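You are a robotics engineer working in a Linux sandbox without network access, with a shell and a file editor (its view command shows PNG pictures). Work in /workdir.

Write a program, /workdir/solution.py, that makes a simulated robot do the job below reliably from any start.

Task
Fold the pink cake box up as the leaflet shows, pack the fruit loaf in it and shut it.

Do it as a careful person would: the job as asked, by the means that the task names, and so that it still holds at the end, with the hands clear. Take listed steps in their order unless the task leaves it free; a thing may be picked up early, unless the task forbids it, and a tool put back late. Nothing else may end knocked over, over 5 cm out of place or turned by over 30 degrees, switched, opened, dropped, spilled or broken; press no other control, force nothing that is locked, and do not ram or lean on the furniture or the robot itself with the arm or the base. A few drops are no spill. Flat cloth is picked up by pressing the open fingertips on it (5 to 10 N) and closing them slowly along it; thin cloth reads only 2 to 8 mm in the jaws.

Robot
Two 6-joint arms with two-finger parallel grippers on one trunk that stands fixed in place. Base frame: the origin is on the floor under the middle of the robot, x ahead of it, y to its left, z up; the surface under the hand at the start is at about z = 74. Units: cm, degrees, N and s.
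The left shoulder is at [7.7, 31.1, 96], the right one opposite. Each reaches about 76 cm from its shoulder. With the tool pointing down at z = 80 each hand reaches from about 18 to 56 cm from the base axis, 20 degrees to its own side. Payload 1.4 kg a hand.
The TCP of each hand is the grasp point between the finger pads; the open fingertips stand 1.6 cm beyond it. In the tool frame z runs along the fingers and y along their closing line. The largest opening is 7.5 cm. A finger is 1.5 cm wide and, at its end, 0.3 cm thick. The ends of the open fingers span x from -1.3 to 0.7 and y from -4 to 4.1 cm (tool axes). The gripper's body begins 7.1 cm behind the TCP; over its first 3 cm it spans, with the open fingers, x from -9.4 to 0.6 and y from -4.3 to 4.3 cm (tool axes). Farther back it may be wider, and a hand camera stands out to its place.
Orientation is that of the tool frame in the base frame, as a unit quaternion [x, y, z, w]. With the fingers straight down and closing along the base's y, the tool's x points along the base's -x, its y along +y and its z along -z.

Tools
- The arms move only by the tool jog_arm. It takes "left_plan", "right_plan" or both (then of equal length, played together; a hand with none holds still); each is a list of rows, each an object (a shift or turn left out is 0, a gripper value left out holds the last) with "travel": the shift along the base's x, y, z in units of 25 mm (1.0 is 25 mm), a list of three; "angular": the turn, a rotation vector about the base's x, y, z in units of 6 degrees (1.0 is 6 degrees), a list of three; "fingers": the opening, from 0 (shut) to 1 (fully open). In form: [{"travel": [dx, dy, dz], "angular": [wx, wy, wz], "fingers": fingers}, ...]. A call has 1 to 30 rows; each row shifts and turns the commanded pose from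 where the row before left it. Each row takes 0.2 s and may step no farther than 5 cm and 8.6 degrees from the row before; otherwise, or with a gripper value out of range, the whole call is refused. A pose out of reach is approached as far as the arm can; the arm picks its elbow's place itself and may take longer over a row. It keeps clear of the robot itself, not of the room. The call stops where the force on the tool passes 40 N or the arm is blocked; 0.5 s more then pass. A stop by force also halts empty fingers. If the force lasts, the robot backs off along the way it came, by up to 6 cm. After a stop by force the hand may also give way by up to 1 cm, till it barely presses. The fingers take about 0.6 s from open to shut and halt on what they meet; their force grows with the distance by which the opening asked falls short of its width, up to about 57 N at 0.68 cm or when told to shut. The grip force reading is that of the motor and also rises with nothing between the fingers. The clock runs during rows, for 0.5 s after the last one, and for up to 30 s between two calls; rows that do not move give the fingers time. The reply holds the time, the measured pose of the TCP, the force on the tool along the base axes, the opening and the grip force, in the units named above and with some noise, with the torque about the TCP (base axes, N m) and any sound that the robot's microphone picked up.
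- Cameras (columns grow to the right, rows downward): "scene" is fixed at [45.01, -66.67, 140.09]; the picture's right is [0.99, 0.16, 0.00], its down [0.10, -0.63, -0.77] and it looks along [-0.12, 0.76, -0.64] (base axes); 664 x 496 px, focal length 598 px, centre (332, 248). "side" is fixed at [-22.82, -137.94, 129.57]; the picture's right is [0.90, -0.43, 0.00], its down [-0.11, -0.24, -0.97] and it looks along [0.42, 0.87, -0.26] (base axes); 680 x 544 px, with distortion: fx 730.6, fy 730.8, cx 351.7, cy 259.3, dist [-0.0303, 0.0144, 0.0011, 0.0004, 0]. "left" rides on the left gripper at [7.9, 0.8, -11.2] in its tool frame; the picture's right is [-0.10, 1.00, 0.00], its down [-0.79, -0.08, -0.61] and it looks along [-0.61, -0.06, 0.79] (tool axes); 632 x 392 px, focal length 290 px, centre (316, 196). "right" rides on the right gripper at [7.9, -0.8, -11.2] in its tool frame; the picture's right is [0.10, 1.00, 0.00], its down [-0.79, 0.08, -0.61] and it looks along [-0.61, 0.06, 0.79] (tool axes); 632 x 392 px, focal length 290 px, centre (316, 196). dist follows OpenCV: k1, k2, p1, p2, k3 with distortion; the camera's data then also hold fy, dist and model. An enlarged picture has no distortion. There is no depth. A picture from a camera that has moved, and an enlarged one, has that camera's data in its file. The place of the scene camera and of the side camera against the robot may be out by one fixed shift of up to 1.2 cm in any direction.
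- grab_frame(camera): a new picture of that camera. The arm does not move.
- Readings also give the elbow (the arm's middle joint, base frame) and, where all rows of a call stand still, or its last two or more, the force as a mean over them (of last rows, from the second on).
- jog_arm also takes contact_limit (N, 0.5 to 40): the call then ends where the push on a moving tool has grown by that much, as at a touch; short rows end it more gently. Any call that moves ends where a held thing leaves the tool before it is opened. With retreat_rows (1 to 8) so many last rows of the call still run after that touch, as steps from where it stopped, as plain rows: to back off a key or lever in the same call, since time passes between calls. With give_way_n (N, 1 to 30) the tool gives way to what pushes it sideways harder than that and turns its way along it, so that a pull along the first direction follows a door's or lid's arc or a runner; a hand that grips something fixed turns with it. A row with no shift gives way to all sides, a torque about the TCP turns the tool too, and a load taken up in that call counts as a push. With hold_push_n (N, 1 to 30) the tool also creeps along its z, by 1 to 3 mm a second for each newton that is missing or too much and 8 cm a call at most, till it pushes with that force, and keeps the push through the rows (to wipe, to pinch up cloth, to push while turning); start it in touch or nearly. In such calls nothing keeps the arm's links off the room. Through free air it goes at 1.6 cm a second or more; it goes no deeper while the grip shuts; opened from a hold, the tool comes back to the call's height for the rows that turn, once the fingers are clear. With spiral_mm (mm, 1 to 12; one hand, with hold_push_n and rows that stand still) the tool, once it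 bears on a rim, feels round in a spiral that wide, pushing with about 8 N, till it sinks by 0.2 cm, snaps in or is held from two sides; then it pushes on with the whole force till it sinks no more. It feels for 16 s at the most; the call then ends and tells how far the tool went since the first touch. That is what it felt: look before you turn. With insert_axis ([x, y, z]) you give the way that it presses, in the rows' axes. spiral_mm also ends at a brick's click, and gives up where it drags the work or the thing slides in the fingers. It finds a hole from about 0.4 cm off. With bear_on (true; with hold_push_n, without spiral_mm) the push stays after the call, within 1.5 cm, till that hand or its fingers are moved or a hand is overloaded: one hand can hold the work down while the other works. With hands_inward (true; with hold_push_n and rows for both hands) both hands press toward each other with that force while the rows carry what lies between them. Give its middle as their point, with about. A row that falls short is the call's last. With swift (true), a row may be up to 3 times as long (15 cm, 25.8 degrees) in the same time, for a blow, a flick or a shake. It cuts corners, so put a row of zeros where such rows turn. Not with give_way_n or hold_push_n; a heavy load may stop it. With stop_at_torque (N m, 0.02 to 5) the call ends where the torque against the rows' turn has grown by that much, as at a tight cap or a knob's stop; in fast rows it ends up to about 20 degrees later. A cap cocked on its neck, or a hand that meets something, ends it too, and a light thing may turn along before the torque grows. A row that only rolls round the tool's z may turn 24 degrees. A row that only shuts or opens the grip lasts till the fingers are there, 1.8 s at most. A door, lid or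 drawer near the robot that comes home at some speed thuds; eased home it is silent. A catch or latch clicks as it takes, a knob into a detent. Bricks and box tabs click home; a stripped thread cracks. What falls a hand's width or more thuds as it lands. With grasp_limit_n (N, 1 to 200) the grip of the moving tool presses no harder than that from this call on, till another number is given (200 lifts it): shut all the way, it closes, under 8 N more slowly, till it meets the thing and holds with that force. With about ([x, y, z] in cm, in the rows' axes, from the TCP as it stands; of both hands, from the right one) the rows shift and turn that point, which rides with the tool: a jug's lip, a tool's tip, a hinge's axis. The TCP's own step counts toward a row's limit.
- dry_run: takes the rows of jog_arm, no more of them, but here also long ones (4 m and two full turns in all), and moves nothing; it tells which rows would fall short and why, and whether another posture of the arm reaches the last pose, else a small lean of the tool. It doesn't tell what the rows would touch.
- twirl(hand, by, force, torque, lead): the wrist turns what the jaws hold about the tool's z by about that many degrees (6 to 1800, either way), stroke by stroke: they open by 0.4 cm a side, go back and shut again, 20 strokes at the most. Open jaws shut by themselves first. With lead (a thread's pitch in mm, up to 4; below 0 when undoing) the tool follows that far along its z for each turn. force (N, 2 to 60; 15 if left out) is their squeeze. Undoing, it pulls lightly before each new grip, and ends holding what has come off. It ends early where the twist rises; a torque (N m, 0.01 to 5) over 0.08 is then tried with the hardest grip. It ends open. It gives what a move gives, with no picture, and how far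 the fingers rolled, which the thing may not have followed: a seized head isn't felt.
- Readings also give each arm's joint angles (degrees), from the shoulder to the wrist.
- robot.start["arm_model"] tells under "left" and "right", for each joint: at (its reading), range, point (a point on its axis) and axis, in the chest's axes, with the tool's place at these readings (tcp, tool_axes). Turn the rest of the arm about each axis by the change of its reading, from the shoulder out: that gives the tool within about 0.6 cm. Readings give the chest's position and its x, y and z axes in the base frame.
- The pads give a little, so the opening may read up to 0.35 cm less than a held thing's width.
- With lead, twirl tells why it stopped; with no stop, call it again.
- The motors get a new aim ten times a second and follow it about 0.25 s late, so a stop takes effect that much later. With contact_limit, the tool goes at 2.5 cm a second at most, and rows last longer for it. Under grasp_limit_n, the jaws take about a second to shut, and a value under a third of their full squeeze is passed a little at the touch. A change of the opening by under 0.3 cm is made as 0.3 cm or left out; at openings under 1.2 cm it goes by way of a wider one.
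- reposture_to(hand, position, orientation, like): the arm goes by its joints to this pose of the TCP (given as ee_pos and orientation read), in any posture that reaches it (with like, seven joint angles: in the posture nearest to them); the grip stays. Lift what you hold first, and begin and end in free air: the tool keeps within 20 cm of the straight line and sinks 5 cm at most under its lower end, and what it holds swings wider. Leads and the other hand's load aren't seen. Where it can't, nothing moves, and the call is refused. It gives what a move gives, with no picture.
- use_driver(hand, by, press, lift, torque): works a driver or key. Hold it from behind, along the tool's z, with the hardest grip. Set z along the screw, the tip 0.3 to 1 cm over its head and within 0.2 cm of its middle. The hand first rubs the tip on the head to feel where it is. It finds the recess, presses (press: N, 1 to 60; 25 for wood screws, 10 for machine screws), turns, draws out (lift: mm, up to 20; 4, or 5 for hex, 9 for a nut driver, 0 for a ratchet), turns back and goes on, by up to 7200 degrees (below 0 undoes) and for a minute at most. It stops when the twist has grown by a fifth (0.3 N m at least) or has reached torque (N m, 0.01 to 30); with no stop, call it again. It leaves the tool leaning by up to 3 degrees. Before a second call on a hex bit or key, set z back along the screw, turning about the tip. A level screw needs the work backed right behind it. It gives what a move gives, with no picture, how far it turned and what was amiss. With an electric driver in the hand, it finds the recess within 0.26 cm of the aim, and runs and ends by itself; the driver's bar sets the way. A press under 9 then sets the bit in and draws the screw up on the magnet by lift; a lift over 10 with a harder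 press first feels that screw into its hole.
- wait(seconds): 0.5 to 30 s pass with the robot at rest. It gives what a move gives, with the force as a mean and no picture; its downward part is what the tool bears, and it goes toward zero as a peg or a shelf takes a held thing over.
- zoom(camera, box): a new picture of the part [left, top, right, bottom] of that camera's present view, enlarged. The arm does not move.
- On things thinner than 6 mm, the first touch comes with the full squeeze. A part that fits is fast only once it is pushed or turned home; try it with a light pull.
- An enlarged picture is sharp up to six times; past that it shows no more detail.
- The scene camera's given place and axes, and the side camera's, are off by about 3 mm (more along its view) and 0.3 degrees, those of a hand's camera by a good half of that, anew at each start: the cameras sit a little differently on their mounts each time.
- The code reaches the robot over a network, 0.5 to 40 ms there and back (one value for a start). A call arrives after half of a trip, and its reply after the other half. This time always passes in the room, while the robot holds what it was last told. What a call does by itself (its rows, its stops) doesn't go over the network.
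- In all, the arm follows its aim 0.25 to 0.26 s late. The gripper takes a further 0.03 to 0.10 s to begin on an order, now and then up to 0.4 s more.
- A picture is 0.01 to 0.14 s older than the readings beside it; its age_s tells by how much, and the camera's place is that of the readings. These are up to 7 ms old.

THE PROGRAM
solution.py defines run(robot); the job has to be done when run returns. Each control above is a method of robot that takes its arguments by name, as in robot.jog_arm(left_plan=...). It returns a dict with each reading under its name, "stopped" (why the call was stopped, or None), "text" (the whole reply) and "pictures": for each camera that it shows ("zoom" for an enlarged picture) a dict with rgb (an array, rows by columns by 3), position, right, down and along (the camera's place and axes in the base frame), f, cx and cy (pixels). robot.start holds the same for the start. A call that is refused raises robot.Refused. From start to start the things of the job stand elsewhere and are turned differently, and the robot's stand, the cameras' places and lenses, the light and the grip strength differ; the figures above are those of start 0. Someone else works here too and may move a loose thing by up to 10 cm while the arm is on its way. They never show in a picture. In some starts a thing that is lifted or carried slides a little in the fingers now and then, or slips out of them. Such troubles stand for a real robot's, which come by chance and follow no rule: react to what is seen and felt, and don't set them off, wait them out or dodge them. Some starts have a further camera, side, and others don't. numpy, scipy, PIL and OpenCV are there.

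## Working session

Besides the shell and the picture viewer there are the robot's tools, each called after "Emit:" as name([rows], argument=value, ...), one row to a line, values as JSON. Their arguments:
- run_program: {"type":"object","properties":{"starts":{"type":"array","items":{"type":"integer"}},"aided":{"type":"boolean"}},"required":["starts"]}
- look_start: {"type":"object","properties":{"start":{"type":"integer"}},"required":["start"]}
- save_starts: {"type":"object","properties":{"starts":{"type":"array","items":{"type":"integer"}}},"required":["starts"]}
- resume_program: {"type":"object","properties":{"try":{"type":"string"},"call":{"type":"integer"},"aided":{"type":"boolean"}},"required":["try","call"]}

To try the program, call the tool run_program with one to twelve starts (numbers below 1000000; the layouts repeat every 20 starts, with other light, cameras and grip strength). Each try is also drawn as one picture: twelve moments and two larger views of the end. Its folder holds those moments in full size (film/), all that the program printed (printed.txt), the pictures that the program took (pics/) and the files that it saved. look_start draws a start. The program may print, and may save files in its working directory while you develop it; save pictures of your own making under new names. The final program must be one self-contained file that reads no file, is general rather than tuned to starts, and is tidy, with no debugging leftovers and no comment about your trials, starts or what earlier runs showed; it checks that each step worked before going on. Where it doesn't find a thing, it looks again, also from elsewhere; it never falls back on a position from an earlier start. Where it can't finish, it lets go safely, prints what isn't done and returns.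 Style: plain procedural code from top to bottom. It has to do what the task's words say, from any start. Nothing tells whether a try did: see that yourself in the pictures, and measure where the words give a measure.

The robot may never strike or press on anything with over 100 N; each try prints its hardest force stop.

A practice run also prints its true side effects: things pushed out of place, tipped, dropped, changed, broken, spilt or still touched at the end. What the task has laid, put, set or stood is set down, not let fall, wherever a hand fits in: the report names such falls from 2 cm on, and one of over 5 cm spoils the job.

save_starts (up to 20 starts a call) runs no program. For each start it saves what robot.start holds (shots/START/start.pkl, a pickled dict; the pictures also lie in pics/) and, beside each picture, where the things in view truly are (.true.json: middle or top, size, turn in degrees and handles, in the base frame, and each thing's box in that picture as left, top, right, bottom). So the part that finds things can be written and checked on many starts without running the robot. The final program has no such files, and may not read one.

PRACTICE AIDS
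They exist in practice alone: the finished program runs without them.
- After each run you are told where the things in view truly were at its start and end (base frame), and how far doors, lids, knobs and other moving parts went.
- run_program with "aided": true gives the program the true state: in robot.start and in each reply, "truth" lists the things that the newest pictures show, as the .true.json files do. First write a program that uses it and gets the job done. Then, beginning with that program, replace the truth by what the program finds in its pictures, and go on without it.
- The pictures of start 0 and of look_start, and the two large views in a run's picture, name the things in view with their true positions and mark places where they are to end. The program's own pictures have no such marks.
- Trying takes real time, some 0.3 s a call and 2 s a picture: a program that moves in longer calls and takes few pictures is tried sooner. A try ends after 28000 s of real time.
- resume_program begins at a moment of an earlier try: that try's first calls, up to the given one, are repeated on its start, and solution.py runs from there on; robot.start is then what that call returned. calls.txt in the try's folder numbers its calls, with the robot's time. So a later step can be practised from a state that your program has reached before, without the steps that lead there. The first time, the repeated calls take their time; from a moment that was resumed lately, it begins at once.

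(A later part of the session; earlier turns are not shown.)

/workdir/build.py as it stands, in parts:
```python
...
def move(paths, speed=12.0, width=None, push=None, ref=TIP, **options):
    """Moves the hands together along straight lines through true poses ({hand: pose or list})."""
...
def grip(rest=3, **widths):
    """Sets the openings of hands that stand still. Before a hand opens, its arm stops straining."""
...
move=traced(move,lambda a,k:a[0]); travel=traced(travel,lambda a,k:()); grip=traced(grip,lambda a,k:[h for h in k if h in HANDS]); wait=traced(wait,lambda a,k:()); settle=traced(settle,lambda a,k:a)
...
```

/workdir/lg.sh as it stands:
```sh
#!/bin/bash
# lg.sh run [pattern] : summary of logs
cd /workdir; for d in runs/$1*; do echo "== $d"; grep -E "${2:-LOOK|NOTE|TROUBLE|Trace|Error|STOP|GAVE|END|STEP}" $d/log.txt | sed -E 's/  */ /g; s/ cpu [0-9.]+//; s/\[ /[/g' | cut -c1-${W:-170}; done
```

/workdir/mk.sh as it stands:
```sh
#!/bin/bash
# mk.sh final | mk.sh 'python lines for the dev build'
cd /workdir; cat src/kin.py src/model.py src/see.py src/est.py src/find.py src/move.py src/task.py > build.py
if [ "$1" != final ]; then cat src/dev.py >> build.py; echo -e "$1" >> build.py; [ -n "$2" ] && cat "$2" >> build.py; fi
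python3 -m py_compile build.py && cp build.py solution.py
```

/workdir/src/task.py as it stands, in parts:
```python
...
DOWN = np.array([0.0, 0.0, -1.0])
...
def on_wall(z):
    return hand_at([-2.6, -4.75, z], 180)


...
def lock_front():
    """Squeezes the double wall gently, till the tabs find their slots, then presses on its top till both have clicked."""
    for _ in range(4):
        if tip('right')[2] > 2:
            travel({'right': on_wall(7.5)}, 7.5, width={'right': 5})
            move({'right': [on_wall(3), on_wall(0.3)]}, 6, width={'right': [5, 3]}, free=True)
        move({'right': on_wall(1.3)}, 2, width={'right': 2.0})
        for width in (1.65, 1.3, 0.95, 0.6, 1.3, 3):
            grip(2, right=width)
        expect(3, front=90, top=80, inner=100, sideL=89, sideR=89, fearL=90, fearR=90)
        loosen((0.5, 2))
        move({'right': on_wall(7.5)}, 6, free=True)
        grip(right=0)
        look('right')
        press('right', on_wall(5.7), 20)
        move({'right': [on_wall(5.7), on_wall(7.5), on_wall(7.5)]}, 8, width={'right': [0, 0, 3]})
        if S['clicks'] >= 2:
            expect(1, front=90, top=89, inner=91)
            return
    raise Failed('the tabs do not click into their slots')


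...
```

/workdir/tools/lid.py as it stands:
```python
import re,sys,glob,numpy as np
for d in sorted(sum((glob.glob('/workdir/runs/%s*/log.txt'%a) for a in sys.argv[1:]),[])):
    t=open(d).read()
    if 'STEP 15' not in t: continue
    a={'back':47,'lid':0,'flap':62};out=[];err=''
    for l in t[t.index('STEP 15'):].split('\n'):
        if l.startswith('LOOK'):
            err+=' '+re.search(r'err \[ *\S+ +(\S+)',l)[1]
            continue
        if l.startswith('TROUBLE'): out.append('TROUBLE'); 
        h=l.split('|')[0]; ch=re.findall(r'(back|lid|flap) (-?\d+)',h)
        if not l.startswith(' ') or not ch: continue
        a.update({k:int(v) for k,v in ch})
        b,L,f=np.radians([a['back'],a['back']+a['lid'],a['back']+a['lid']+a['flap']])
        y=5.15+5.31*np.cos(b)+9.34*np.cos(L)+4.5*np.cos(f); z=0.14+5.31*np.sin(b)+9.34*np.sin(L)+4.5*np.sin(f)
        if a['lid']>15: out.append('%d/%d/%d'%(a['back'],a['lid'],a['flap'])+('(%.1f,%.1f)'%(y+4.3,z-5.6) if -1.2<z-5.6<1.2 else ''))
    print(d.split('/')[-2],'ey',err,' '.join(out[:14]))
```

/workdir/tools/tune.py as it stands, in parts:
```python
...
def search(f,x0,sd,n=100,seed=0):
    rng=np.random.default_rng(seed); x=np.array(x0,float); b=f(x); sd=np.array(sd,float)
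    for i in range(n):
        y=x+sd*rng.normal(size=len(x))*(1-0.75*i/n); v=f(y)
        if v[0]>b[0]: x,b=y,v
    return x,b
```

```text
truly, at the start (base frame, cm): pink cake box middle [33.1, 9.8, 74.1], turned -123.0 degrees; fruit loaf middle [35.7, -21.8, 75.5], turned -139.0 degrees; pink cake box inside top [33.2, 9.7, 74.3], turned -123.0 degrees; pink cake box left side middle [38.7, 18.4, 74.1], turned to -0.0 degrees (shut 90.0, open 0.0); pink cake box left front ear middle [32.2, 22.6, 74.1], turned to -0.0 degrees (shut 90.0, open 0.0); pink cake box left back ear middle [45.2, 14.2, 74.1], turned to 0.0 degrees (shut 90.0, open 0.0); pink cake box front wall middle [26.5, 14.0, 74.1], turned to -0.0 degrees (shut 90.0, open 0.0); pink cake box wall top middle [24.0, 15.6, 74.1], turned to -0.0 degrees (shut 90.0, open 0.0); pink cake box back wall middle [39.7, 5.5, 74.1], turned to -0.0 degrees (shut 90.0, open 0.0); pink cake box inner wall middle [21.5, 17.2, 74.1], turned to -0.0 degrees (shut 90.0, open 0.0); pink cake box right back ear middle [34.0, -3.1, 74.1], turned to 0.0 degrees (shut 90.0, open 0.0); pink cake box left lid wing middle [50.9, 9.0, 74.1], turned to 0.0 degrees (shut 90.0, open 0.0); pink cake box right lid wing middle [41.1, -6.1, 74.1], turned to 0.0 degrees (shut 90.0, open 0.0); pink cake box right side middle [27.5, 1.1, 74.1], turned to -0.0 degrees (shut 90.0, open 0.0); pink cake box lid middle [45.8, 1.6, 74.1], turned to -0.0 degrees (shut 90.0, open 0.0); pink cake box right front ear middle [21.0, 5.3, 74.1], turned to -0.0 degrees (shut 90.0, open 0.0)
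truly, at the end (base frame, cm): pink cake box middle [32.8, -2.0, 74.1], turned -3.0 degrees; fruit loaf middle [32.6, -2.2, 75.8], turned 177.0 degrees; pink cake box front wall middle [32.5, -7.2, 76.8], turned to 89.5 degrees (shut 90.0, open 0.0); pink cake box wall top middle [32.5, -6.9, 79.4], turned to 91.6 degrees (shut 90.0, open 0.0); pink cake box inner wall middle [32.5, -6.5, 76.8], turned to 87.6 degrees (shut 90.0, open 0.0); pink cake box lid flap middle [32.5, -6.1, 77.0], turned to 86.1 degrees (shut 90.0, open 0.0); pink cake box left side middle [25.1, -1.6, 76.8], turned to 90.0 degrees (shut 90.0, open 0.0); pink cake box lid middle [32.8, -1.3, 79.3], turned to 93.6 degrees (shut 90.0, open 0.0); pink cake box left lid wing middle [25.7, -1.1, 77.5], turned to 91.1 degrees (shut 90.0, open 0.0); pink cake box left back ear middle [28.4, 3.1, 76.8], turned to 89.5 degrees (shut 90.0, open 0.0); pink cake box right side middle [40.4, -2.5, 76.8], turned to 90.0 degrees (shut 90.0, open 0.0); pink cake box right lid wing middle [39.9, -2.0, 77.5], turned to 91.4 degrees (shut 90.0, open 0.0); pink cake box back wall middle [33.1, 3.2, 76.8], turned to 87.7 degrees (shut 90.0, open 0.0); pink cake box right back ear middle [37.8, 2.5, 76.8], turned to 89.5 degrees (shut 90.0, open 0.0)
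truly, parts that move: pink cake box left side turns from 90 (shut) to 0 (open) degrees: -0 at the start, -0 to 144.8 on the way, 90 at the end; pink cake box left front ear turns from 90 (shut) to 0 (open) degrees: -0 at the start, -23.9 to 149.1 on the way, 89.6 at the end; pink cake box left back ear turns from 90 (shut) to 0 (open) degrees: 0 at the start, -23.8 to 157.1 on the way, 89.5 at the end; pink cake box front wall turns from 90 (shut) to 0 (open) degrees: -0 at the start, -0 to 91.1 on the way, 89.5 at the end; pink cake box wall top turns from 90 (shut) to 0 (open) degrees: -0 at the start, -0 to 97.4 on the way, 91.6 at the end; pink cake box back wall turns from 90 (shut) to 0 (open) degrees: -0 at the start, -0.3 to 90.5 on the way, 87.7 at the end; pink cake box inner wall turns from 90 (shut) to 0 (open) degrees: -0 at the start, -0 to 105.7 on the way, 87.6 at the end; pink cake box right back ear turns from 90 (shut) to 0 (open) degrees: 0 at the start, -21.6 to 151.8 on the way, 89.5 at the end

start 33: the program ran to its end; ended at 798 s after 467 calls; force stops 0; side effects: none; picture: runs/095_start33/film.png
truly, at the start (base frame, cm): pink cake box middle [40.8, 23.2, 74.1], turned 28.0 degrees; fruit loaf middle [42.0, -4.2, 75.5], turned -97.0 degrees; pink cake box inside top [40.7, 23.4, 74.3], turned 28.0 degrees; pink cake box back wall middle [37.1, 30.1, 74.1], turned to -0.0 degrees (shut 90.0, open 0.0); pink cake box lid middle [33.6, 36.5, 74.1], turned to -0.0 degrees (shut 90.0, open 0.0); pink cake box left back ear middle [28.1, 25.2, 74.1], turned to 0.0 degrees (shut 90.0, open 0.0); pink cake box left lid wing middle [25.6, 32.5, 74.1], turned to 0.0 degrees (shut 90.0, open 0.0); pink cake box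 left side middle [31.8, 18.3, 74.1], turned to -0.0 degrees (shut 90.0, open 0.0); pink cake box lid flap middle [30.4, 42.5, 74.1], turned to -0.0 degrees (shut 90.0, open 0.0); pink cake box right back ear middle [46.2, 35.0, 74.1], turned to 0.0 degrees (shut 90.0, open 0.0); pink cake box right lid wing middle [41.4, 41.0, 74.1], turned to 0.0 degrees (shut 90.0, open 0.0); pink cake box right side middle [49.9, 28.2, 74.1], turned to -0.0 degrees (shut 90.0, open 0.0); pink cake box front wall middle [44.6, 16.4, 74.1], turned to -0.0 degrees (shut 90.0, open 0.0); pink cake box left front ear middle [35.5, 11.5, 74.1], turned to -0.0 degrees (shut 90.0, open 0.0); pink cake box wall top middle [46.0, 13.7, 74.1], turned to -0.0 degrees (shut 90.0, open 0.0); pink cake box right front ear middle [53.6, 21.3, 74.1], turned to -0.0 degrees (shut 90.0, open 0.0)
truly, at the end (base frame, cm): pink cake box middle [32.9, -2.6, 74.1], turned -4.0 degrees; fruit loaf middle [33.1, -2.5, 75.8], turned 176.0 degrees; pink cake box wall top middle [32.5, -7.4, 79.5], turned to 87.5 degrees (shut 90.0, open 0.0); pink cake box front wall middle [32.5, -7.8, 76.8], turned to 89.5 degrees (shut 90.0, open 0.0); pink cake box inner wall middle [32.6, -7.0, 76.9], turned to 91.7 degrees (shut 90.0, open 0.0); pink cake box lid flap middle [32.6, -6.6, 77.0], turned to 85.7 degrees (shut 90.0, open 0.0); pink cake box left side middle [25.2, -2.1, 76.8], turned to 89.9 degrees (shut 90.0, open 0.0); pink cake box lid middle [32.9, -1.9, 79.3], turned to 94.1 degrees (shut 90.0, open 0.0); pink cake box left lid wing middle [25.7, -1.6, 77.5], turned to 89.8 degrees (shut 90.0, open 0.0); pink cake box left back ear middle [28.5, 2.5, 76.8], turned to 89.9 degrees (shut 90.0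, open 0.0); pink cake box right side middle [40.5, -3.1, 76.8], turned to 89.9 degrees (shut 90.0, open 0.0); pink cake box right lid wing middle [40.0, -2.5, 77.5], turned to 91.1 degrees (shut 90.0, open 0.0); pink cake box back wall middle [33.2, 2.7, 76.8], turned to 87.7 degrees (shut 90.0, open 0.0); pink cake box right back ear middle [37.9, 1.9, 76.8], turned to 89.5 degrees (shut 90.0, open 0.0)
truly, parts that move: pink cake box back wall turns from 90 (shut) to 0 (open) degrees: -0 at the start, -1.2 to 90.5 on the way, 87.7 at the end; pink cake box lid turns from 90 (shut) to 0 (open) degrees: -0 at the start, -3.1 to 94.9 on the way, 94.1 at the end; pink cake box left back ear turns from 90 (shut) to 0 (open) degrees: 0 at the start, -25.1 to 159.4 on the way, 89.9 at the end; pink cake box left lid wing turns from 90 (shut) to 0 (open) degrees: 0 at the start, 0 to 153.9 on the way, 89.8 at the end; pink cake box left side turns from 90 (shut) to 0 (open) degrees: -0 at the start, -0 to 145.3 on the way, 89.9 at the end; pink cake box lid flap turns from 90 (shut) to 0 (open) degrees: -0 at the start, -18.5 to 111.2 on the way, 85.7 at the end; pink cake box right back ear turns from 90 (shut) to 0 (open) degrees: 0 at the start, -21.8 to 151.2 on the way, 89.5 at the end; pink cake box right lid wing turns from 90 (shut) to 0 (open) degrees: 0 at the start, 0 to 156.7 on the way, 91.1 at the end

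start 34: the program ran to its end; ended at 779 s after 455 calls; force stops 0; side effects: none; picture: runs/095_start34/film.png
truly, at the start (base frame, cm): pink cake box middle [36.1, 15.7, 74.1], turned -2.0 degrees; fruit loaf middle [31.9, -8.1, 75.5], turned 22.0 degrees; pink cake box inside top [36.1, 15.9, 74.3], turned -2.0 degrees; pink cake box lid flap middle [36.9, 37.7, 74.1], turned to -0.0 degrees (shut 90.0, open 0.0); pink cake box lid middle [36.7, 30.8, 74.1], turned to -0.0 degrees (shut 90.0, open 0.0); pink cake box left front ear middle [25.5, 8.4, 74.1], turned to -0.0 degrees (shut 90.0, open 0.0); pink cake box inner wall middle [35.6, 2.0, 74.1], turned to 0.0 degrees (shut 90.0, open 0.0); pink cake box left lid wing middle [27.7, 31.4, 74.1], turned to 0.0 degrees (shut 90.0, open 0.0); pink cake box right lid wing middle [45.7, 30.7, 74.1], turned to 0.0 degrees (shut 90.0, open 0.0); pink cake box wall top middle [35.7, 4.9, 74.1], turned to -0.0 degrees (shut 90.0, open 0.0); pink cake box back wall middle [36.4, 23.5, 74.1], turned to -0.0 degrees (shut 90.0, open 0.0); pink cake box front wall middle [35.8, 7.9, 74.1], turned to -0.0 degrees (shut 90.0, open 0.0); pink cake box left back ear middle [26.1, 23.9, 74.1], turned to 0.0 degrees (shut 90.0, open 0.0); pink cake box right back ear middle [46.7, 23.1, 74.1], turned to 0.0 degrees (shut 90.0, open 0.0); pink cake box left side middle [25.8, 16.1, 74.1], turned to -0.0 degrees (shut 90.0, open 0.0); cake box leaflet middle [60.6, 47.2, 87.3], turned -87.0 degrees
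truly, at the end (base frame, cm): pink cake box middle [33.0, -2.4, 74.1], turned -3.0 degrees; fruit loaf middle [33.5, -2.4, 75.8], turned -3.0 degrees; pink cake box inside top [33.0, -2.2, 74.3], turned -3.0 degrees; pink cake box front wall middle [32.8, -7.6, 76.8], turned to 89.5 degrees (shut 90.0, open 0.0); pink cake box wall top middle [32.8, -7.2, 79.4], turned to 92.6 degrees (shut 90.0, open 0.0); pink cake box inner wall middle [32.8, -6.9, 76.8], turned to 86.6 degrees (shut 90.0, open 0.0); pink cake box lid flap middle [32.8, -6.4, 77.1], turned to 86.3 degrees (shut 90.0, open 0.0); pink cake box left side middle [25.4, -2.0, 76.8], turned to 89.9 degrees (shut 90.0, open 0.0); pink cake box lid middle [33.1, -1.7, 79.4], turned to 93.4 degrees (shut 90.0, open 0.0); pink cake box left lid wing middle [25.9, -1.5, 77.6], turned to 91.1 degrees (shut 90.0, open 0.0); pink cake box right side middle [40.7, -2.8, 76.8], turned to 89.8 degrees (shut 90.0, open 0.0); pink cake box right lid wing middle [40.2, -2.3, 77.6], turned to 91.7 degrees (shut 90.0, open 0.0); pink cake box left back ear middle [28.6, 2.7, 76.8], turned to 89.8 degrees (shut 90.0, open 0.0); pink cake box back wall middle [33.3, 2.9, 76.8], turned to 87.7 degrees (shut 90.0, open 0.0); pink cake box right back ear middle [38.0, 2.2, 76.8], turned to 89.5 degrees (shut 90.0, open 0.0)
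truly, parts that move: pink cake box lid flap turns from 90 (shut) to 0 (open) degrees: -0 at the start, -17.4 to 113.5 on the way, 86.3 at the end; pink cake box lid turns from 90 (shut) to 0 (open) degrees: -0 at the start, -0.8 to 93.6 on the way, 93.4 at the end; pink cake box left front ear turns from 90 (shut) to 0 (open) degrees: -0 at the start, -21.8 to 146.8 on the way, 89.6 at the end; pink cake box inner wall turns from 90 (shut) to 0 (open) degrees: 0 at the start, 0 to 105.4 on the way, 86.6 at the end; pink cake box left lid wing turns from 90 (shut) to 0 (open) degrees: 0 at the start, 0 to 156 on the way, 91.1 at the end; pink cake box right lid wing turns from 90 (shut) to 0 (open) degrees: 0 at the start, 0 to 157.3 on the way, 91.7 at the end; pink cake box wall top turns from 90 (shut) to 0 (open) degrees: -0 at the start, -0.1 to 97.7 on the way, 92.6 at the end; pink cake box back wall turns from 90 (shut) to 0 (open) degrees: -0 at the start, -0.2 to 90.6 on the way, 87.7 at the end

start 35: the program ran to its end; ended at 744 s after 440 calls; force stops 0; side effects: none; picture: runs/095_start35/film.png
truly, at the start (base frame, cm): pink cake box middle [30.6, 15.3, 74.1], turned -166.0 degrees; fruit loaf middle [34.6, -16.1, 75.5], turned -110.0 degrees; pink cake box inside top [30.7, 15.1, 74.3], turned -166.0 degrees; pink cake box front wall middle [28.8, 22.9, 74.1], turned to -0.0 degrees (shut 90.0, open 0.0); pink cake box left front ear middle [38.8, 25.3, 74.1], turned to -0.0 degrees (shut 90.0, open 0.0); pink cake box wall top middle [28.0, 25.8, 74.1], turned to -0.0 degrees (shut 90.0, open 0.0); pink cake box left side middle [40.6, 17.8, 74.1], turned to -0.0 degrees (shut 90.0, open 0.0); pink cake box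 inner wall middle [27.3, 28.7, 74.1], turned to 0.0 degrees (shut 90.0, open 0.0); pink cake box right lid wing middle [25.6, -1.8, 74.1], turned to 0.0 degrees (shut 90.0, open 0.0); pink cake box back wall middle [32.5, 7.7, 74.1], turned to -0.0 degrees (shut 90.0, open 0.0); pink cake box lid flap middle [35.9, -6.0, 74.1], turned to -0.0 degrees (shut 90.0, open 0.0); pink cake box lid middle [34.3, 0.6, 74.1], turned to -0.0 degrees (shut 90.0, open 0.0); pink cake box right front ear middle [18.8, 20.3, 74.1], turned to -0.0 degrees (shut 90.0, open 0.0); pink cake box left back ear middle [42.5, 10.2, 74.1], turned to 0.0 degrees (shut 90.0, open 0.0); pink cake box right back ear middle [22.5, 5.3, 74.1], turned to 0.0 degrees (shut 90.0, open 0.0); pink cake box right side middle [20.6, 12.8, 74.1], turned to -0.0 degrees (shut 90.0, open 0.0)
truly, at the end (base frame, cm): pink cake box middle [34.0, -2.2, 74.1], turned -2.0 degrees; fruit loaf middle [34.6, -2.1, 75.8], turned 177.0 degrees; pink cake box wall top middle [33.8, -7.0, 79.5], turned to 86.2 degrees (shut 90.0, open 0.0); pink cake box front wall middle [33.8, -7.3, 76.8], turned to 89.5 degrees (shut 90.0, open 0.0); pink cake box inner wall middle [33.8, -6.6, 76.9], turned to 93.0 degrees (shut 90.0, open 0.0); pink cake box lid flap middle [33.8, -6.2, 77.1], turned to 86.4 degrees (shut 90.0, open 0.0); pink cake box left side middle [26.3, -1.9, 76.8], turned to 89.8 degrees (shut 90.0, open 0.0); pink cake box lid middle [34.0, -1.5, 79.4], turned to 93.4 degrees (shut 90.0, open 0.0); pink cake box left lid wing middle [26.8, -1.4, 77.6], turned to 90.7 degrees (shut 90.0, open 0.0); pink cake box right side middle [41.6, -2.5, 76.8], turned to 89.8 degrees (shut 90.0, open 0.0); pink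 cake box right lid wing middle [41.1, -1.9, 77.6], turned to 91.6 degrees (shut 90.0, open 0.0); pink cake box left back ear middle [29.4, 2.9, 76.8], turned to 89.6 degrees (shut 90.0, open 0.0); pink cake box back wall middle [34.2, 3.1, 76.8], turned to 87.7 degrees (shut 90.0, open 0.0); pink cake box right back ear middle [38.9, 2.5, 76.8], turned to 89.5 degrees (shut 90.0, open 0.0)
truly, parts that move: pink cake box front wall turns from 90 (shut) to 0 (open) degrees: -0 at the start, -1.4 to 90.5 on the way, 89.5 at the end; pink cake box left front ear turns from 90 (shut) to 0 (open) degrees: -0 at the start, -24 to 149.3 on the way, 89.6 at the end; pink cake box wall top turns from 90 (shut) to 0 (open) degrees: -0 at the start, -0.1 to 97.4 on the way, 86.2 at the end; pink cake box left side turns from 90 (shut) to 0 (open) degrees: -0 at the start, -0 to 144.9 on the way, 89.8 at the end; pink cake box inner wall turns from 90 (shut) to 0 (open) degrees: 0 at the start, 0 to 108.5 on the way, 93 at the end; pink cake box right lid wing turns from 90 (shut) to 0 (open) degrees: 0 at the start, 0 to 157.1 on the way, 91.6 at the end; pink cake box back wall turns from 90 (shut) to 0 (open) degrees: -0 at the start, -0.2 to 90.5 on the way, 87.7 at the end; pink cake box lid flap turns from 90 (shut) to 0 (open) degrees: -0 at the start, -16.8 to 112.1 on the way, 86.4 at the end
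```

```bash
cd /workdir && ./lg.sh 095 'TROUBLE|Trace|Error|NOTE|FINI|GAVE' | grep -v "left the tool\|head pan\|click, click\|FINISHED"; grep -h END runs/095_start23/log.txt; python3 tools/lid.py 095 | sed -E 's/ey .* 90\/(2[0-9])/ 90\/\1/' | cut -c1-170
```

```text
== runs/095_start21
== runs/095_start22
== runs/095_start23
TROUBLE fold_front () the tabs do not click into their slots #253
== runs/095_start25
== runs/095_start27
== runs/095_start28
== runs/095_start29
== runs/095_start30
== runs/095_start32
== runs/095_start33
== runs/095_start34
== runs/095_start35
END back 88 bearL 90 bearR 90 fearL 90 fearR 90 flap 86 front 90 inner 90 lid 94 sideL 90 sideR 90 top 89 wingL 90 wingR 92 box [32.9 -1.7 -3. ] loaf [32.6 -1.6 -2.   1.8] t860
095_start21  90/26/106 90/42/109 90/49/109 86/58/114(1.3,0.9) 84/64/114(1.5,0.3) 84/69/111(1.2,-0.4) 86/76/107 86/78/107 90/94/87 88/94/87
095_start22  90/26/107 90/41/107 90/43/107 83/61/110(1.3,1.0) 83/64/110(1.3,0.5) 83/68/108(1.1,-0.1) 86/75/104 88/96/84
095_start23  90/25/103 90/42/105 83/62/107(1.1,0.9) 83/64/107(1.0,0.6) 83/67/109(1.1,0.1) 86/74/106 87/76/100 87/96/84 87/94/86
095_start25  90/28/107 90/44/109 88/55/115(1.2,1.1) 84/62/115(1.6,0.6) 84/65/113(1.4,0.2) 84/71/110(1.1,-0.7) 86/77/107 90/94/87 88/94/87
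095_start27  90/27/107 90/42/107 90/43/109 87/56/111(1.0,1.1) 84/65/111(1.2,0.2) 84/69/109(1.1,-0.4) 86/74/105 86/76/105 90/94/86 88/94/86
095_start28 ey  0.1 0.1 0.1 0.2 0.2 0.2 0.1 0.1 0.2 91/28/103 91/45/102 83/61/103(0.8,1.2) 83/61/106(1.0,1.1) 83/65/106(0.9,0.4) 83/67/106(0.9,0.1) 83/70/103(0.7,-0.3) 86
095_start29  90/26/109 90/40/111 90/46/109 83/61/111(1.4,1.0) 83/64/111(1.3,0.5) 83/67/111(1.3,0.0) 86/74/108 89/95/85 88/95/85
095_start30  90/27/106 90/42/106 90/45/106 83/61/112(1.5,0.9) 83/63/110(1.3,0.7) 83/66/110(1.2,0.2) 85/73/105(0.7,-1.1) 90/94/87 88/94/87
095_start32  90/24/104 90/39/106 90/43/106 82/60/108 82/66/108(1.2,0.4) 84/66/108(1.0,0.1) 84/72/104(0.7,-0.8) 86/76/98 88/96/83 88/94/86
095_start33  90/28/104 90/43/104 90/45/104 84/63/107(0.9,0.6) 84/70/104(0.7,-0.5) 86/75/101 86/78/98 89/95/85
095_start34  90/26/108 90/42/108 90/43/108 83/60/108(1.2,1.2) 83/64/108(1.1,0.6) 83/66/108(1.1,0.2) 85/71/105(0.7,-0.8) 85/80/99 90/94/87 88/94/87
095_start35  90/28/103 90/42/105 90/46/105 83/62/105(0.9,0.9) 83/62/109(1.2,0.8) 83/65/109(1.2,0.4) 85/71/106(0.8,-0.8) 85/75/103 85/79/100 90/94/87 88/94/87
```

```bash
cd /workdir && sed -n '/^STEP 7/,/^STEP 8/p' runs/095_start23/log.txt | sed -n '/roll/,$p' | cut -c1-175 | awk 'NR<=62'
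```

```text
 t roll_front:1167 #166 t311 
LOOK 37 roll_front:1168 #168 agree 187/203 223/227 err [-0.   0.1 -0. ]  cpu 0.6
 m roll_front:1170 #169 t313 | l tip [-3.1 2.9 1.6] off [-0.1 -0. 0.1] F [0. -0. 1.] w 0.00 | r tip [-2.6 -17.2 2.4] off [0. -0.2 -0.1] F [-3. 0. 1.] w 0.00
 m press:898 #170 t314 | l tip [-3. 2.9 1. ] off [-0. -0. 0.2] F [-0. -1. 2.] w 0.00
 m press:899 #171 t316 | l tip [-3.6 3.6 -0.3] off [-0.6 0.7 -0.6] F [0. -4. 22.] w 0.00
 m roll_front:1172 #172 t320 fearL 89 fearR 89 front 85 inner 4 top 5 | r tip [-2.7 -5.4 7.4] off [-0.1 -0.4 -0.1] F [-1. -2. -3.] w 0.00
 m roll:1161 #173 t321 fearL 95 fearR 96 front 91 inner 12 top 20 | r tip [-2.6 -4.5 7. ] off [-0. 0.4 -0.3] F [0. -6. 3.] w 2.88
 m roll:1161 #174 t322 fearL 97 top 47 | r tip [-2.6 -3.9 5.9] off [-0. 0.5 -0.4] F [-4. -4. 6.] w 4.08
 m roll:1161 #175 t324 sideL 88 top 80 | r tip [-2.6 -4. 4.3] off [0. 0.1 -0.7] F [-2. -0. 7.] w 4.82
 m roll:1161 #176 t325 fearL 90 fearR 90 front 88 inner 28 sideL 90 sideR 90 top 98 | r tip [-2.7 -4.4 3.1] off [-0.1 -0.5 -1. ] F [-4. -1. 7.] w 4.56
 m let_go:904 #177 t328 inner 30 | l tip [-3.1 3.1 1.1] off [-0.1 0.2 -0.2] F [-1. 0. -3.] w 0.00
 m roll_front:1176 #178 t330 inner 32 | l tip [-3. 16.1 10.1] off [0. 0.1 0.1] F [-5. 4. -0.] w 0.00
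 m roll:1161 #179 t332 inner 42 | r tip [-2.8 -4.1 2.6] off [-0.2 -0.3 -1.2] F [-4. -0. 6.] w 3.65
 m roll:1161 #180 t334 inner 51 | box [38.4 -5.4 2. ] | r tip [-2.8 -4.1 2.5] off [-0.2 -0.3 -1. ] F [-6. -3. 4.] w 2.74
 m roll:1161 #181 t336 inner 56 | r tip [-2.8 -4.1 2.4] off [-0.2 -0.1 -0.4] F [-5. -4. 3.] w 2.57
 m roll:1161 #182 t337 | r tip [-2.8 -3.9 1.7] off [-0.2 -0.1 -0. ] F [-2. -2. 5.] w 2.90
 m roll:1161 #183 t338 inner 58 | r tip [-2.7 -3.7 0.8] off [-0.1 -0. 0.1] F [-1. -1. 6.] w 3.22
 m roll_front:1179 #184 t340 inner 63 | r tip [-2.4 -4.2 0.4] off [0.2 0.6 0.1] F [1. 3. 5.] w 2.86
 m lock_front:1189 #185 t341 front 90 inner 108 top 70 <89.7 70.0 107.5> | box [38.3 -4.7 3. ] | r tip [-2.8 -4.2 1.1] off [-0.2 0.5 -0.2] F [0. -0. -2.] w 1.97
 g lock_front:1191 #186 t342 <89.7 70.0 107.5> | r tip [-2.8 -4.2 1.1] off [-0.2 0.6 -0.2] F [1. 0. -2.] w 1.66
 g lock_front:1191 #187 t343 <89.7 70.0 107.5> | r tip [-2.7 -4.2 1.1] off [-0.1 0.6 -0.2] F [1. 0. -3.] w 1.25
 g lock_front:1191 #188 t344 <89.9 70.2 108.4> | box [38.3 -4.6 2. ] | r tip [-2.7 -4.1 1.2] off [-0.1 0.6 -0.1] F [1. 0. 0.] w 1.01
 g lock_front:1191 #189 t345 top 72 <89.9 71.6 108.6> | r tip [-2.9 -4.2 1.2] off [-0.3 0.5 -0.1] F [-1. -1. -0.] w 0.86
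 g lock_front:1191 #191 t347 top 70 <89.8 69.8 108.5> | r tip [-2.8 -4.2 1.2] off [-0.2 0.5 -0.1] F [-2. -1. 1.] w 1.37
 g lock_front:1191 #193 t349 <89.8 69.8 108.5> | r tip [-2.8 -4.2 1.2] off [-0.2 0.5 -0.1] F [-1. 0. 0.] w 2.95
 m lock_front:1194 #194 t351 <89.8 69.8 108.5> | r tip [-2.8 -4.3 7.3] off [-0.2 0.5 -0.2] F [-0. 0. -3.] w 2.95
 g lock_front:1195 #195 t352 <89.8 69.8 108.5> | r tip [-2.8 -4.3 7.4] off [-0.2 0.5 -0.1] F [0. 0. -2.] w 0.00
LOOK 39 lock_front:1196 #196 agree 145/146 err [-0.   0.6  0.4] inner 100/108 top 80/70 cpu 0.1
 m press:898 #197 t354 | r tip [-2.7 -4.6 6.6] off [-0.1 0.1 0.3] F [-5. -2. 2.] w 0.00
 m press:899 #198 t356 | r tip [-2.6 -4.6 5.6] off [0. 0.1 -0.1] F [1. 0. 24.] w 0.00
 m lock_front:1198 #199 t358 <89.8 69.9 108.2> | r tip [-2.6 -4.6 7.5] off [-0. 0.2 -0. ] F [1. -1. -3.] w 3.00
 t lock_front:1187 #201 t360 <89.8 69.9 108.2>
 m lock_front:1188 #202 t362 <89.8 69.7 108.5> | r tip [-2.9 -4.6 0.4] off [-0.3 0.1 0.1] F [0. -0. 2.] w 2.95
 m lock_front:1189 #203 t364 <89.8 69.7 108.4> | r tip [-2.9 -4.5 1.1] off [-0.3 0.2 -0.2] F [-1. -0. -3.] w 2.04
 g lock_front:1191 #204 t365 <89.8 69.7 108.4> | r tip [-3. -4.6 1.2] off [-0.4 0.2 -0.1] F [-0. 1. -2.] w 1.63
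 g lock_front:1191 #205 t366 <89.8 69.8 108.3> | r tip [-2.9 -4.5 1.2] off [-0.3 0.2 -0.1] F [1. -0. -3.] w 1.34
 g lock_front:1191 #206 t366 top 72 <89.9 71.8 108.3> | box [38.2 -4.3 2. ] | r tip [-2.9 -4.6 1.2] off [-0.3 0.2 -0.1] F [0. 0. -4.] w 0.94
 g lock_front:1191 #207 t368 <89.9 72.0 108.2> | r tip [-2.8 -4.5 1.3] off [-0.2 0.2 0. ] F [-1. -1. 1.] w 0.86
 g lock_front:1191 #209 t370 top 70 <89.8 69.8 108.7> | r tip [-2.7 -4.6 1.2] off [-0.1 0.1 -0.1] F [-1. 1. -0.] w 1.27
 g lock_front:1191 #211 t372 <89.8 69.8 108.7> | r tip [-2.7 -4.6 1.2] off [-0.1 0.1 -0.1] F [-2. -1. 0.] w 2.98
 m lock_front:1194 #212 t373 <89.8 69.8 108.7> | r tip [-2.7 -4.6 7.4] off [-0.1 0.2 -0.1] F [0. 0. -3.] w 2.98
 g lock_front:1195 #213 t375 <89.8 69.8 108.7> | r tip [-2.7 -4.6 7.4] off [-0.1 0.2 -0.1] F [1. 0. -2.] w 0.00
LOOK 40 lock_front:1196 #214 agree 146/146 err [-0.   0.5  0.5] inner 100/109 top 80/70 cpu 0.1
 m press:898 #215 t376 | r tip [-2.7 -4.6 6.2] off [-0.1 0.1 -0.1] F [-0. -1. 2.] w 0.00
 m press:899 #216 t378 | r tip [-2.6 -4.6 5.6] off [-0. 0.1 -0.1] F [2. -1. 25.] w 0.00
 m lock_front:1198 #217 t381 <89.8 69.9 108.4> | r tip [-2.8 -4.6 7.6] off [-0.2 0.2 0.1] F [-0. -1. -3.] w 3.00
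 t lock_front:1187 #219 t383 <89.8 69.9 108.4>
 m lock_front:1188 #220 t385 <89.8 69.6 108.6> | r tip [-2.8 -4.5 0.4] off [-0.2 0.3 0.1] F [1. -1. 3.] w 2.95
 m lock_front:1189 #221 t386 <89.8 69.7 108.5> | r tip [-2.7 -4.3 1.2] off [-0.1 0.4 -0.1] F [0. 1. -3.] w 1.97
 g lock_front:1191 #222 t387 <89.8 69.7 108.5> | r tip [-2.8 -4.4 1.3] off [-0.2 0.4 0. ] F [-1. -1. -4.] w 1.68
 g lock_front:1191 #223 t388 <89.8 69.7 108.4> | r tip [-2.8 -4.4 1.3] off [-0.2 0.4 0. ] F [-0. -0. -2.] w 1.27
 g lock_front:1191 #224 t389 top 73 <89.9 72.8 107.4> | box [38.3 -3.9 2. ] | r tip [-2.8 -4.4 1.4] off [-0.2 0.4 0.1] F [-0. -1. -4.] w 0.84
 g lock_front:1191 #225 t390 <89.9 72.9 107.3> | r tip [-2.8 -4.4 1.4] off [-0.2 0.4 0.1] F [-0. -1. 0.] w 0.89
 g lock_front:1191 #227 t392 top 70 <89.8 69.8 108.6> | r tip [-2.7 -4.4 1.3] off [-0.1 0.3 0. ] F [2. -0. 0.] w 1.27
 g lock_front:1191 #229 t393 <89.8 69.8 108.6> | r tip [-2.7 -4.4 1.3] off [-0.1 0.3 0. ] F [0. -0. -0.] w 2.98
 m lock_front:1194 #230 t395 <89.8 69.8 108.6> | r tip [-2.7 -4.6 7.5] off [-0.1 0.1 0. ] F [0. -1. -4.] w 2.98
 g lock_front:1195 #231 t397 <89.8 69.8 108.6> | r tip [-2.7 -4.6 7.5] off [-0.1 0.1 0. ] F [-1. -0. -2.] w 0.00
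LOOK 41 lock_front:1196 #232 agree 148/148 err [0.  0.4 0.5] inner 100/109 top 80/70 cpu 0.1
 m press:898 #233 t398 | r tip [-2.7 -4.4 6.1] off [-0.1 0.3 -0.2] F [0. -1. 2.] w 0.00
 m press:899 #234 t400 | box [38.3 -4. 3. ] | r tip [-2.6 -4.5 5.4] off [0. 0.3 -0.3] F [-0. -1. 23.] w 0.00
 m lock_front:1198 #235 t402 <89.8 69.8 108.5> | r tip [-2.8 -4.5 7.6] off [-0.2 0.2 0.1] F [0. -0. -2.] w 3.00
 t lock_front:1187 #237 t404 <89.8 69.8 108.5>
```

```bash
cd /workdir && for d in runs/094_* runs/095_* runs/081_*; do echo -n "$(basename $d) "; sed -n '/^STEP 7/,/^STEP 8/p' $d/log.txt | grep -E "lock_front|click" | python3 -c "
import sys,re
out=[];prev=None
L=sys.stdin.read().splitlines()
for i,l in enumerate(L):
    if 'click' in l and 'NOTE' in l: out.append('CLICK'); continue
    m=re.search(r'^ g lock.*<([\d.]+) ([\d.]+) ([\d.]+)>.* w ([\d.]+)',l)
    if m and len(out)<9: out.append('%.0f/%.0f w%s'%(float(m[2]),float(m[3]),m[4]))
print(' '.join(out), 'n=%d'%(sum(' g lock' in l for l in L)//7))
"; done
```

```text
094_start11 74/98 w1.66 71/104 w1.38 78/103 w0.97 78/103 w0.90 79/100 w1.29 79/100 w2.99 79/100 w0.00 CLICK n=1
094_start16 74/97 w1.66 71/106 w1.26 76/104 w0.94 77/104 w0.87 78/101 w1.27 78/101 w2.97 78/101 w0.00 CLICK n=1
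094_start17 72/103 w1.73 71/106 w1.15 74/106 w0.98 76/104 w0.86 77/102 w1.26 77/102 w2.98 77/102 w0.00 CLICK n=1
094_start18 71/103 w1.70 71/106 w1.15 78/102 w0.96 78/102 w0.88 79/100 w1.28 79/100 w2.98 79/100 w0.00 CLICK n=1
094_start19 70/109 w1.62 70/109 w1.32 76/104 w0.89 76/105 w0.86 78/101 w1.27 78/101 w2.97 78/101 w0.00 CLICK n=1
094_start4 75/96 w1.70 71/105 w1.31 73/107 w0.93 73/107 w0.90 77/102 w1.30 78/102 w2.99 78/102 w0.00 CLICK n=1
094_start6 73/100 w1.57 71/106 w1.23 73/107 w0.93 73/107 w0.86 77/102 w1.36 77/102 w2.96 77/102 w0.00 CLICK n=1
095_start21 70/108 w1.62 70/108 w1.32 71/109 w0.92 71/109 w0.88 70/109 w1.28 70/109 w2.98 70/109 w0.00 70/108 w1.68 70/108 w1.28 CLICK n=2
095_start22 73/100 w1.54 71/106 w1.22 73/107 w0.93 73/107 w0.86 70/109 w1.28 70/109 w2.98 70/109 w0.00 70/108 w1.63 70/108 w1.34 CLICK n=3
095_start23 70/108 w1.66 70/108 w1.25 70/108 w1.01 72/109 w0.86 70/108 w1.37 70/108 w2.95 70/108 w0.00 70/108 w1.63 70/108 w1.34 CLICK n=5
095_start25 73/100 w1.57 71/106 w1.22 72/108 w0.93 72/108 w0.87 77/102 w1.25 77/102 w2.96 77/102 w0.00 CLICK n=1
095_start27 70/109 w1.62 70/109 w1.34 74/106 w0.92 74/106 w0.87 78/101 w1.26 78/101 w2.97 78/101 w0.00 CLICK n=1
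095_start28 72/103 w1.75 71/106 w1.18 74/106 w0.95 76/105 w0.87 77/102 w1.29 77/102 w2.96 77/102 w0.00 CLICK n=1
095_start29 73/100 w1.56 71/104 w1.33 70/110 w0.91 70/110 w0.87 71/105 w1.33 70/105 w3.00 70/105 w0.00 72/101 w1.56 71/106 w1.29 CLICK n=4
095_start30 72/101 w1.50 71/106 w1.26 72/108 w0.91 72/108 w0.88 71/105 w1.26 70/106 w2.97 70/106 w0.00 70/106 w1.65 70/106 w1.33 CLICK n=3
095_start32 73/99 w1.59 71/106 w1.24 75/106 w0.95 75/106 w0.86 77/102 w1.27 77/102 w2.97 77/102 w0.00 CLICK n=1
095_start33 72/101 w1.51 71/104 w1.34 71/109 w0.92 71/109 w0.87 70/108 w1.26 70/108 w2.97 70/108 w0.00 70/108 w1.68 70/108 w1.29 CLICK n=2
095_start34 74/97 w1.66 71/105 w1.26 78/102 w0.97 78/102 w0.86 79/100 w1.30 79/100 w2.99 79/100 w0.00 CLICK n=1
095_start35 74/99 w1.59 71/107 w1.16 77/102 w0.99 78/102 w0.87 78/101 w1.28 78/101 w2.99 78/101 w0.00 CLICK n=1
081_start10 70/108 w1.63 70/108 w1.29 70/110 w0.89 70/110 w0.89 71/104 w1.33 70/105 w3.03 70/105 w0.00 71/104 w1.63 70/108 w1.41 CLICK n=2
081_start11 75/96 w1.70 71/105 w1.31 73/107 w0.92 73/107 w0.87 77/102 w1.27 78/102 w2.97 78/102 w0.00 CLICK n=1
081_start13 75/97 w1.68 71/105 w1.30 76/104 w0.98 77/103 w0.88 78/101 w1.28 78/101 w2.98 78/101 w0.00 CLICK n=1
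081_start14 74/99 w1.60 71/105 w1.30 71/109 w0.91 71/109 w0.86 71/104 w1.31 71/104 w3.02 71/104 w0.00 71/103 w1.68 71/104 w1.33 CLICK n=3
081_start15 75/97 w1.67 71/107 w1.17 77/102 w1.30 78/102 w0.88 78/101 w1.30 78/101 w2.99 78/101 w0.00 CLICK n=1
081_start9 70/108 w1.62 70/108 w1.32 70/108 w1.02 72/109 w0.86 70/108 w1.26 70/108 w2.96 70/108 w0.00 70/108 w1.60 70/108 w1.30 CLICK n=7
```

```bash
cd /workdir && grep -H "^STEP 7" runs/095_start2{1,2,3,9}/log.txt runs/095_start30/log.txt | cut -c1-90; cp src/task.py old/task_095.py && python3 - <<'E'
p='src/task.py'; s=open(p).read()
old="""        move({'right': on_wall(1.3)}, 2, width={'right': 2.0})
        for width in (1.65, 1.3, 0.95, 0.6, 1.3, 3):
            grip(2, right=width)
"""
new="""        move({'right': on_wall(1.8)}, 2, width={'right': 2.0})
        for width in (1.65, 1.3, 0.95):
            grip(2, right=width)
        move({'right': on_wall(1.0)}, 2, push={'right': 5 * DOWN})
        for width in (0.6, 1.3, 3):
            grip(2, right=width)
"""
assert old in s
open(p,'w').write(s.replace(old,new))
E
./mk.sh "DEV.update(retry=False,stop=8,resume=(95,))"
```

```text
runs/095_start21/log.txt:STEP 7 fold and lock the front wall #187 t337
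runs/095_start22/log.txt:STEP 7 fold and lock the front wall #149 t282
runs/095_start23/log.txt:STEP 7 fold and lock the front wall #137 t263
runs/095_start29/log.txt:STEP 7 fold and lock the front wall #157 t291
runs/095_start30/log.txt:STEP 7 fold and lock the front wall #137 t255
```

Emit:
resume_program(try="095_start23", call=137, aided=true)

```text
start 23: the program ran to its end; ended at 359 s after 64 calls; force stops 0; side effects: none; picture: runs/096_start23/film.png
truly, at the start (base frame, cm): pink cake box middle [32.2, 19.6, 74.1], turned -97.0 degrees; fruit loaf middle [32.7, -8.4, 75.5], turned 124.0 degrees; pink cake box inside top [32.3, 19.6, 74.3], turned -97.0 degrees; pink cake box right side middle [31.0, 9.3, 74.1], turned to -0.0 degrees (shut 90.0, open 0.0); pink cake box right front ear middle [23.3, 10.2, 74.1], turned to -0.0 degrees (shut 90.0, open 0.0); pink cake box right back ear middle [38.7, 8.5, 74.1], turned to 0.0 degrees (shut 90.0, open 0.0); pink cake box left side middle [33.3, 29.8, 74.1], turned to -0.0 degrees (shut 90.0, open 0.0); pink cake box left front ear middle [25.6, 30.7, 74.1], turned to -0.0 degrees (shut 90.0, open 0.0); pink cake box front wall middle [24.4, 20.5, 74.1], turned to -0.0 degrees (shut 90.0, open 0.0); pink cake box wall top middle [21.4, 20.8, 74.1], turned to -0.0 degrees (shut 90.0, open 0.0); pink cake box left back ear middle [41.0, 28.9, 74.1], turned to 0.0 degrees (shut 90.0, open 0.0); pink cake box right lid wing middle [46.4, 8.9, 74.1], turned to 0.0 degrees (shut 90.0, open 0.0); pink cake box inner wall middle [18.5, 21.2, 74.1], turned to -0.0 degrees (shut 90.0, open 0.0); pink cake box back wall middle [39.9, 18.7, 74.1], turned to -0.0 degrees (shut 90.0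, open 0.0); pink cake box left lid wing middle [48.4, 26.8, 74.1], turned to 0.0 degrees (shut 90.0, open 0.0); pink cake box lid middle [47.2, 17.9, 74.1], turned to -0.0 degrees (shut 90.0, open 0.0)
truly, at the end (base frame, cm): pink cake box middle [38.3, -4.9, 74.2], turned 4.0 degrees; fruit loaf middle [50.1, -25.4, 75.5], turned 0.0 degrees; pink cake box inside top [38.2, -4.7, 74.3], turned 4.0 degrees; pink cake box wall top middle [38.6, -9.7, 79.4], turned to 91.9 degrees (shut 90.0, open 0.0); pink cake box left front ear middle [33.9, -10.0, 76.8], turned to 89.6 degrees (shut 90.0, open 0.0); pink cake box inner wall middle [38.6, -9.3, 76.8], turned to 87.3 degrees (shut 90.0, open 0.0); pink cake box front wall middle [38.6, -10.0, 76.8], turned to 89.5 degrees (shut 90.0, open 0.0); pink cake box left side middle [30.6, -5.4, 76.8], turned to 89.6 degrees (shut 90.0, open 0.0); pink cake box right front ear middle [43.3, -9.4, 76.8], turned to 89.6 degrees (shut 90.0, open 0.0); pink cake box lid middle [37.2, 10.2, 74.1], turned to 0.0 degrees (shut 90.0, open 0.0); pink cake box right side middle [45.9, -4.4, 76.8], turned to 89.7 degrees (shut 90.0, open 0.0); pink cake box left lid wing middle [28.3, 9.9, 74.2], turned to 0.2 degrees (shut 90.0, open 0.0); pink cake box left back ear middle [29.5, 2.3, 76.8], turned to -11.4 degrees (shut 90.0, open 0.0); pink cake box lid flap middle [36.8, 17.0, 74.2], turned to 0.0 degrees (shut 90.0, open 0.0); pink cake box back wall middle [37.7, 2.9, 74.2], turned to -0.0 degrees (shut 90.0, open 0.0); pink cake box right back ear middle [46.0, 3.3, 76.8], turned to -11.8 degrees (shut 90.0, open 0.0)
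truly, parts that move: pink cake box right side turns from 90 (shut) to 0 (open) degrees: -0 at the start, -0 to 145.7 on the way, 89.7 at the end; pink cake box right front ear turns from 90 (shut) to 0 (open) degrees: -0 at the start, -26.3 to 145.7 on the way, 89.6 at the end; pink cake box right back ear turns from 90 (shut) to 0 (open) degrees: 0 at the start, -26.3 to 0.1 on the way, -11.8 at the end; pink cake box left side turns from 90 (shut) to 0 (open) degrees: -0 at the start, -0 to 145.5 on the way, 89.6 at the end; pink cake box left front ear turns from 90 (shut) to 0 (open) degrees: -0 at the start, -25.6 to 148 on the way, 89.6 at the end; pink cake box front wall turns from 90 (shut) to 0 (open) degrees: -0 at the start, -0.7 to 91.1 on the way, 89.5 at the end; pink cake box wall top turns from 90 (shut) to 0 (open) degrees: -0 at the start, -0 to 98 on the way, 91.9 at the end; pink cake box left back ear turns from 90 (shut) to 0 (open) degrees: 0 at the start, -25.6 to 0.1 on the way, -11.4 at the end
```

Emit:
resume_program(try="095_start29", call=157, aided=true)

```text
start 29: the program ran to its end; ended at 388 s after 65 calls; force stops 0; side effects: none; picture: runs/097_start29/film.png
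truly, at the start (base frame, cm): pink cake box middle [38.6, 9.2, 74.1], turned 171.0 degrees; fruit loaf middle [41.7, -29.3, 75.5], turned -64.0 degrees; pink cake box inside top [38.5, 9.1, 74.3], turned 171.0 degrees; pink cake box right side middle [28.4, 10.8, 74.1], turned to -0.0 degrees (shut 90.0, open 0.0); pink cake box right front ear middle [29.5, 18.5, 74.1], turned to -0.0 degrees (shut 90.0, open 0.0); pink cake box front wall middle [39.7, 17.0, 74.1], turned to -0.0 degrees (shut 90.0, open 0.0); pink cake box right back ear middle [27.2, 3.1, 74.1], turned to 0.0 degrees (shut 90.0, open 0.0); pink cake box wall top middle [40.2, 19.9, 74.1], turned to -0.0 degrees (shut 90.0, open 0.0); pink cake box back wall middle [37.4, 1.5, 74.1], turned to -0.0 degrees (shut 90.0, open 0.0); pink cake box inner wall middle [40.6, 22.8, 74.1], turned to 0.0 degrees (shut 90.0, open 0.0); pink cake box lid flap middle [35.2, -12.5, 74.1], turned to -0.0 degrees (shut 90.0, open 0.0); pink cake box right lid wing middle [27.3, -4.6, 74.1], turned to 0.0 degrees (shut 90.0, open 0.0); pink cake box left side middle [48.8, 7.7, 74.1], turned to -0.0 degrees (shut 90.0, open 0.0); pink cake box lid middle [36.3, -5.7, 74.1], turned to -0.0 degrees (shut 90.0, open 0.0); pink cake box left front ear middle [49.9, 15.3, 74.1], turned to -0.0 degrees (shut 90.0, open 0.0); pink cake box left back ear middle [47.6, 0.0, 74.1], turned to 0.0 degrees (shut 90.0, open 0.0)
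truly, at the end (base frame, cm): pink cake box middle [38.5, -4.8, 74.2], turned 1.0 degrees; fruit loaf middle [50.6, -25.0, 75.5], turned 0.0 degrees; pink cake box inside top [38.4, -4.7, 74.3], turned 1.0 degrees; pink cake box wall top middle [38.5, -9.7, 79.4], turned to 91.9 degrees (shut 90.0, open 0.0); pink cake box left front ear middle [33.8, -9.8, 76.8], turned to 89.6 degrees (shut 90.0, open 0.0); pink cake box inner wall middle [38.5, -9.3, 76.8], turned to 87.4 degrees (shut 90.0, open 0.0); pink cake box front wall middle [38.5, -10.0, 76.8], turned to 89.5 degrees (shut 90.0, open 0.0); pink cake box left side middle [30.8, -5.0, 76.8], turned to 89.4 degrees (shut 90.0, open 0.0); pink cake box right front ear middle [43.3, -9.6, 76.8], turned to 89.6 degrees (shut 90.0, open 0.0); pink cake box lid middle [38.2, 10.3, 74.2], turned to 0.0 degrees (shut 90.0, open 0.0); pink cake box right side middle [46.1, -4.7, 76.8], turned to 89.5 degrees (shut 90.0, open 0.0); pink cake box left lid wing middle [29.2, 10.4, 74.2], turned to 0.2 degrees (shut 90.0, open 0.0); pink cake box left back ear middle [30.3, 2.7, 76.8], turned to -7.6 degrees (shut 90.0, open 0.0); pink cake box lid flap middle [38.1, 17.1, 74.2], turned to 0.2 degrees (shut 90.0, open 0.0); pink cake box back wall middle [38.3, 3.0, 74.2], turned to -0.0 degrees (shut 90.0, open 0.0); pink cake box right back ear middle [46.6, 3.0, 76.8], turned to -11.2 degrees (shut 90.0, open 0.0)
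truly, parts that move: pink cake box right side turns from 90 (shut) to 0 (open) degrees: -0 at the start, -0 to 145.3 on the way, 89.5 at the end; pink cake box right front ear turns from 90 (shut) to 0 (open) degrees: -0 at the start, -25.1 to 147.3 on the way, 89.6 at the end; pink cake box front wall turns from 90 (shut) to 0 (open) degrees: -0 at the start, -0.5 to 90.7 on the way, 89.5 at the end; pink cake box right back ear turns from 90 (shut) to 0 (open) degrees: 0 at the start, -25.1 to 0 on the way, -11.2 at the end; pink cake box wall top turns from 90 (shut) to 0 (open) degrees: -0 at the start, -0.1 to 97.3 on the way, 91.9 at the end; pink cake box back wall turns from 90 (shut) to 0 (open) degrees: -0 at the start, -0.2 to 1.1 on the way, -0 at the end; pink cake box inner wall turns from 90 (shut) to 0 (open) degrees: 0 at the start, 0 to 99.4 on the way, 87.4 at the end; pink cake box lid flap turns from 90 (shut) to 0 (open) degrees: -0 at the start, -0 to 0.2 on the way, 0.2 at the end
```

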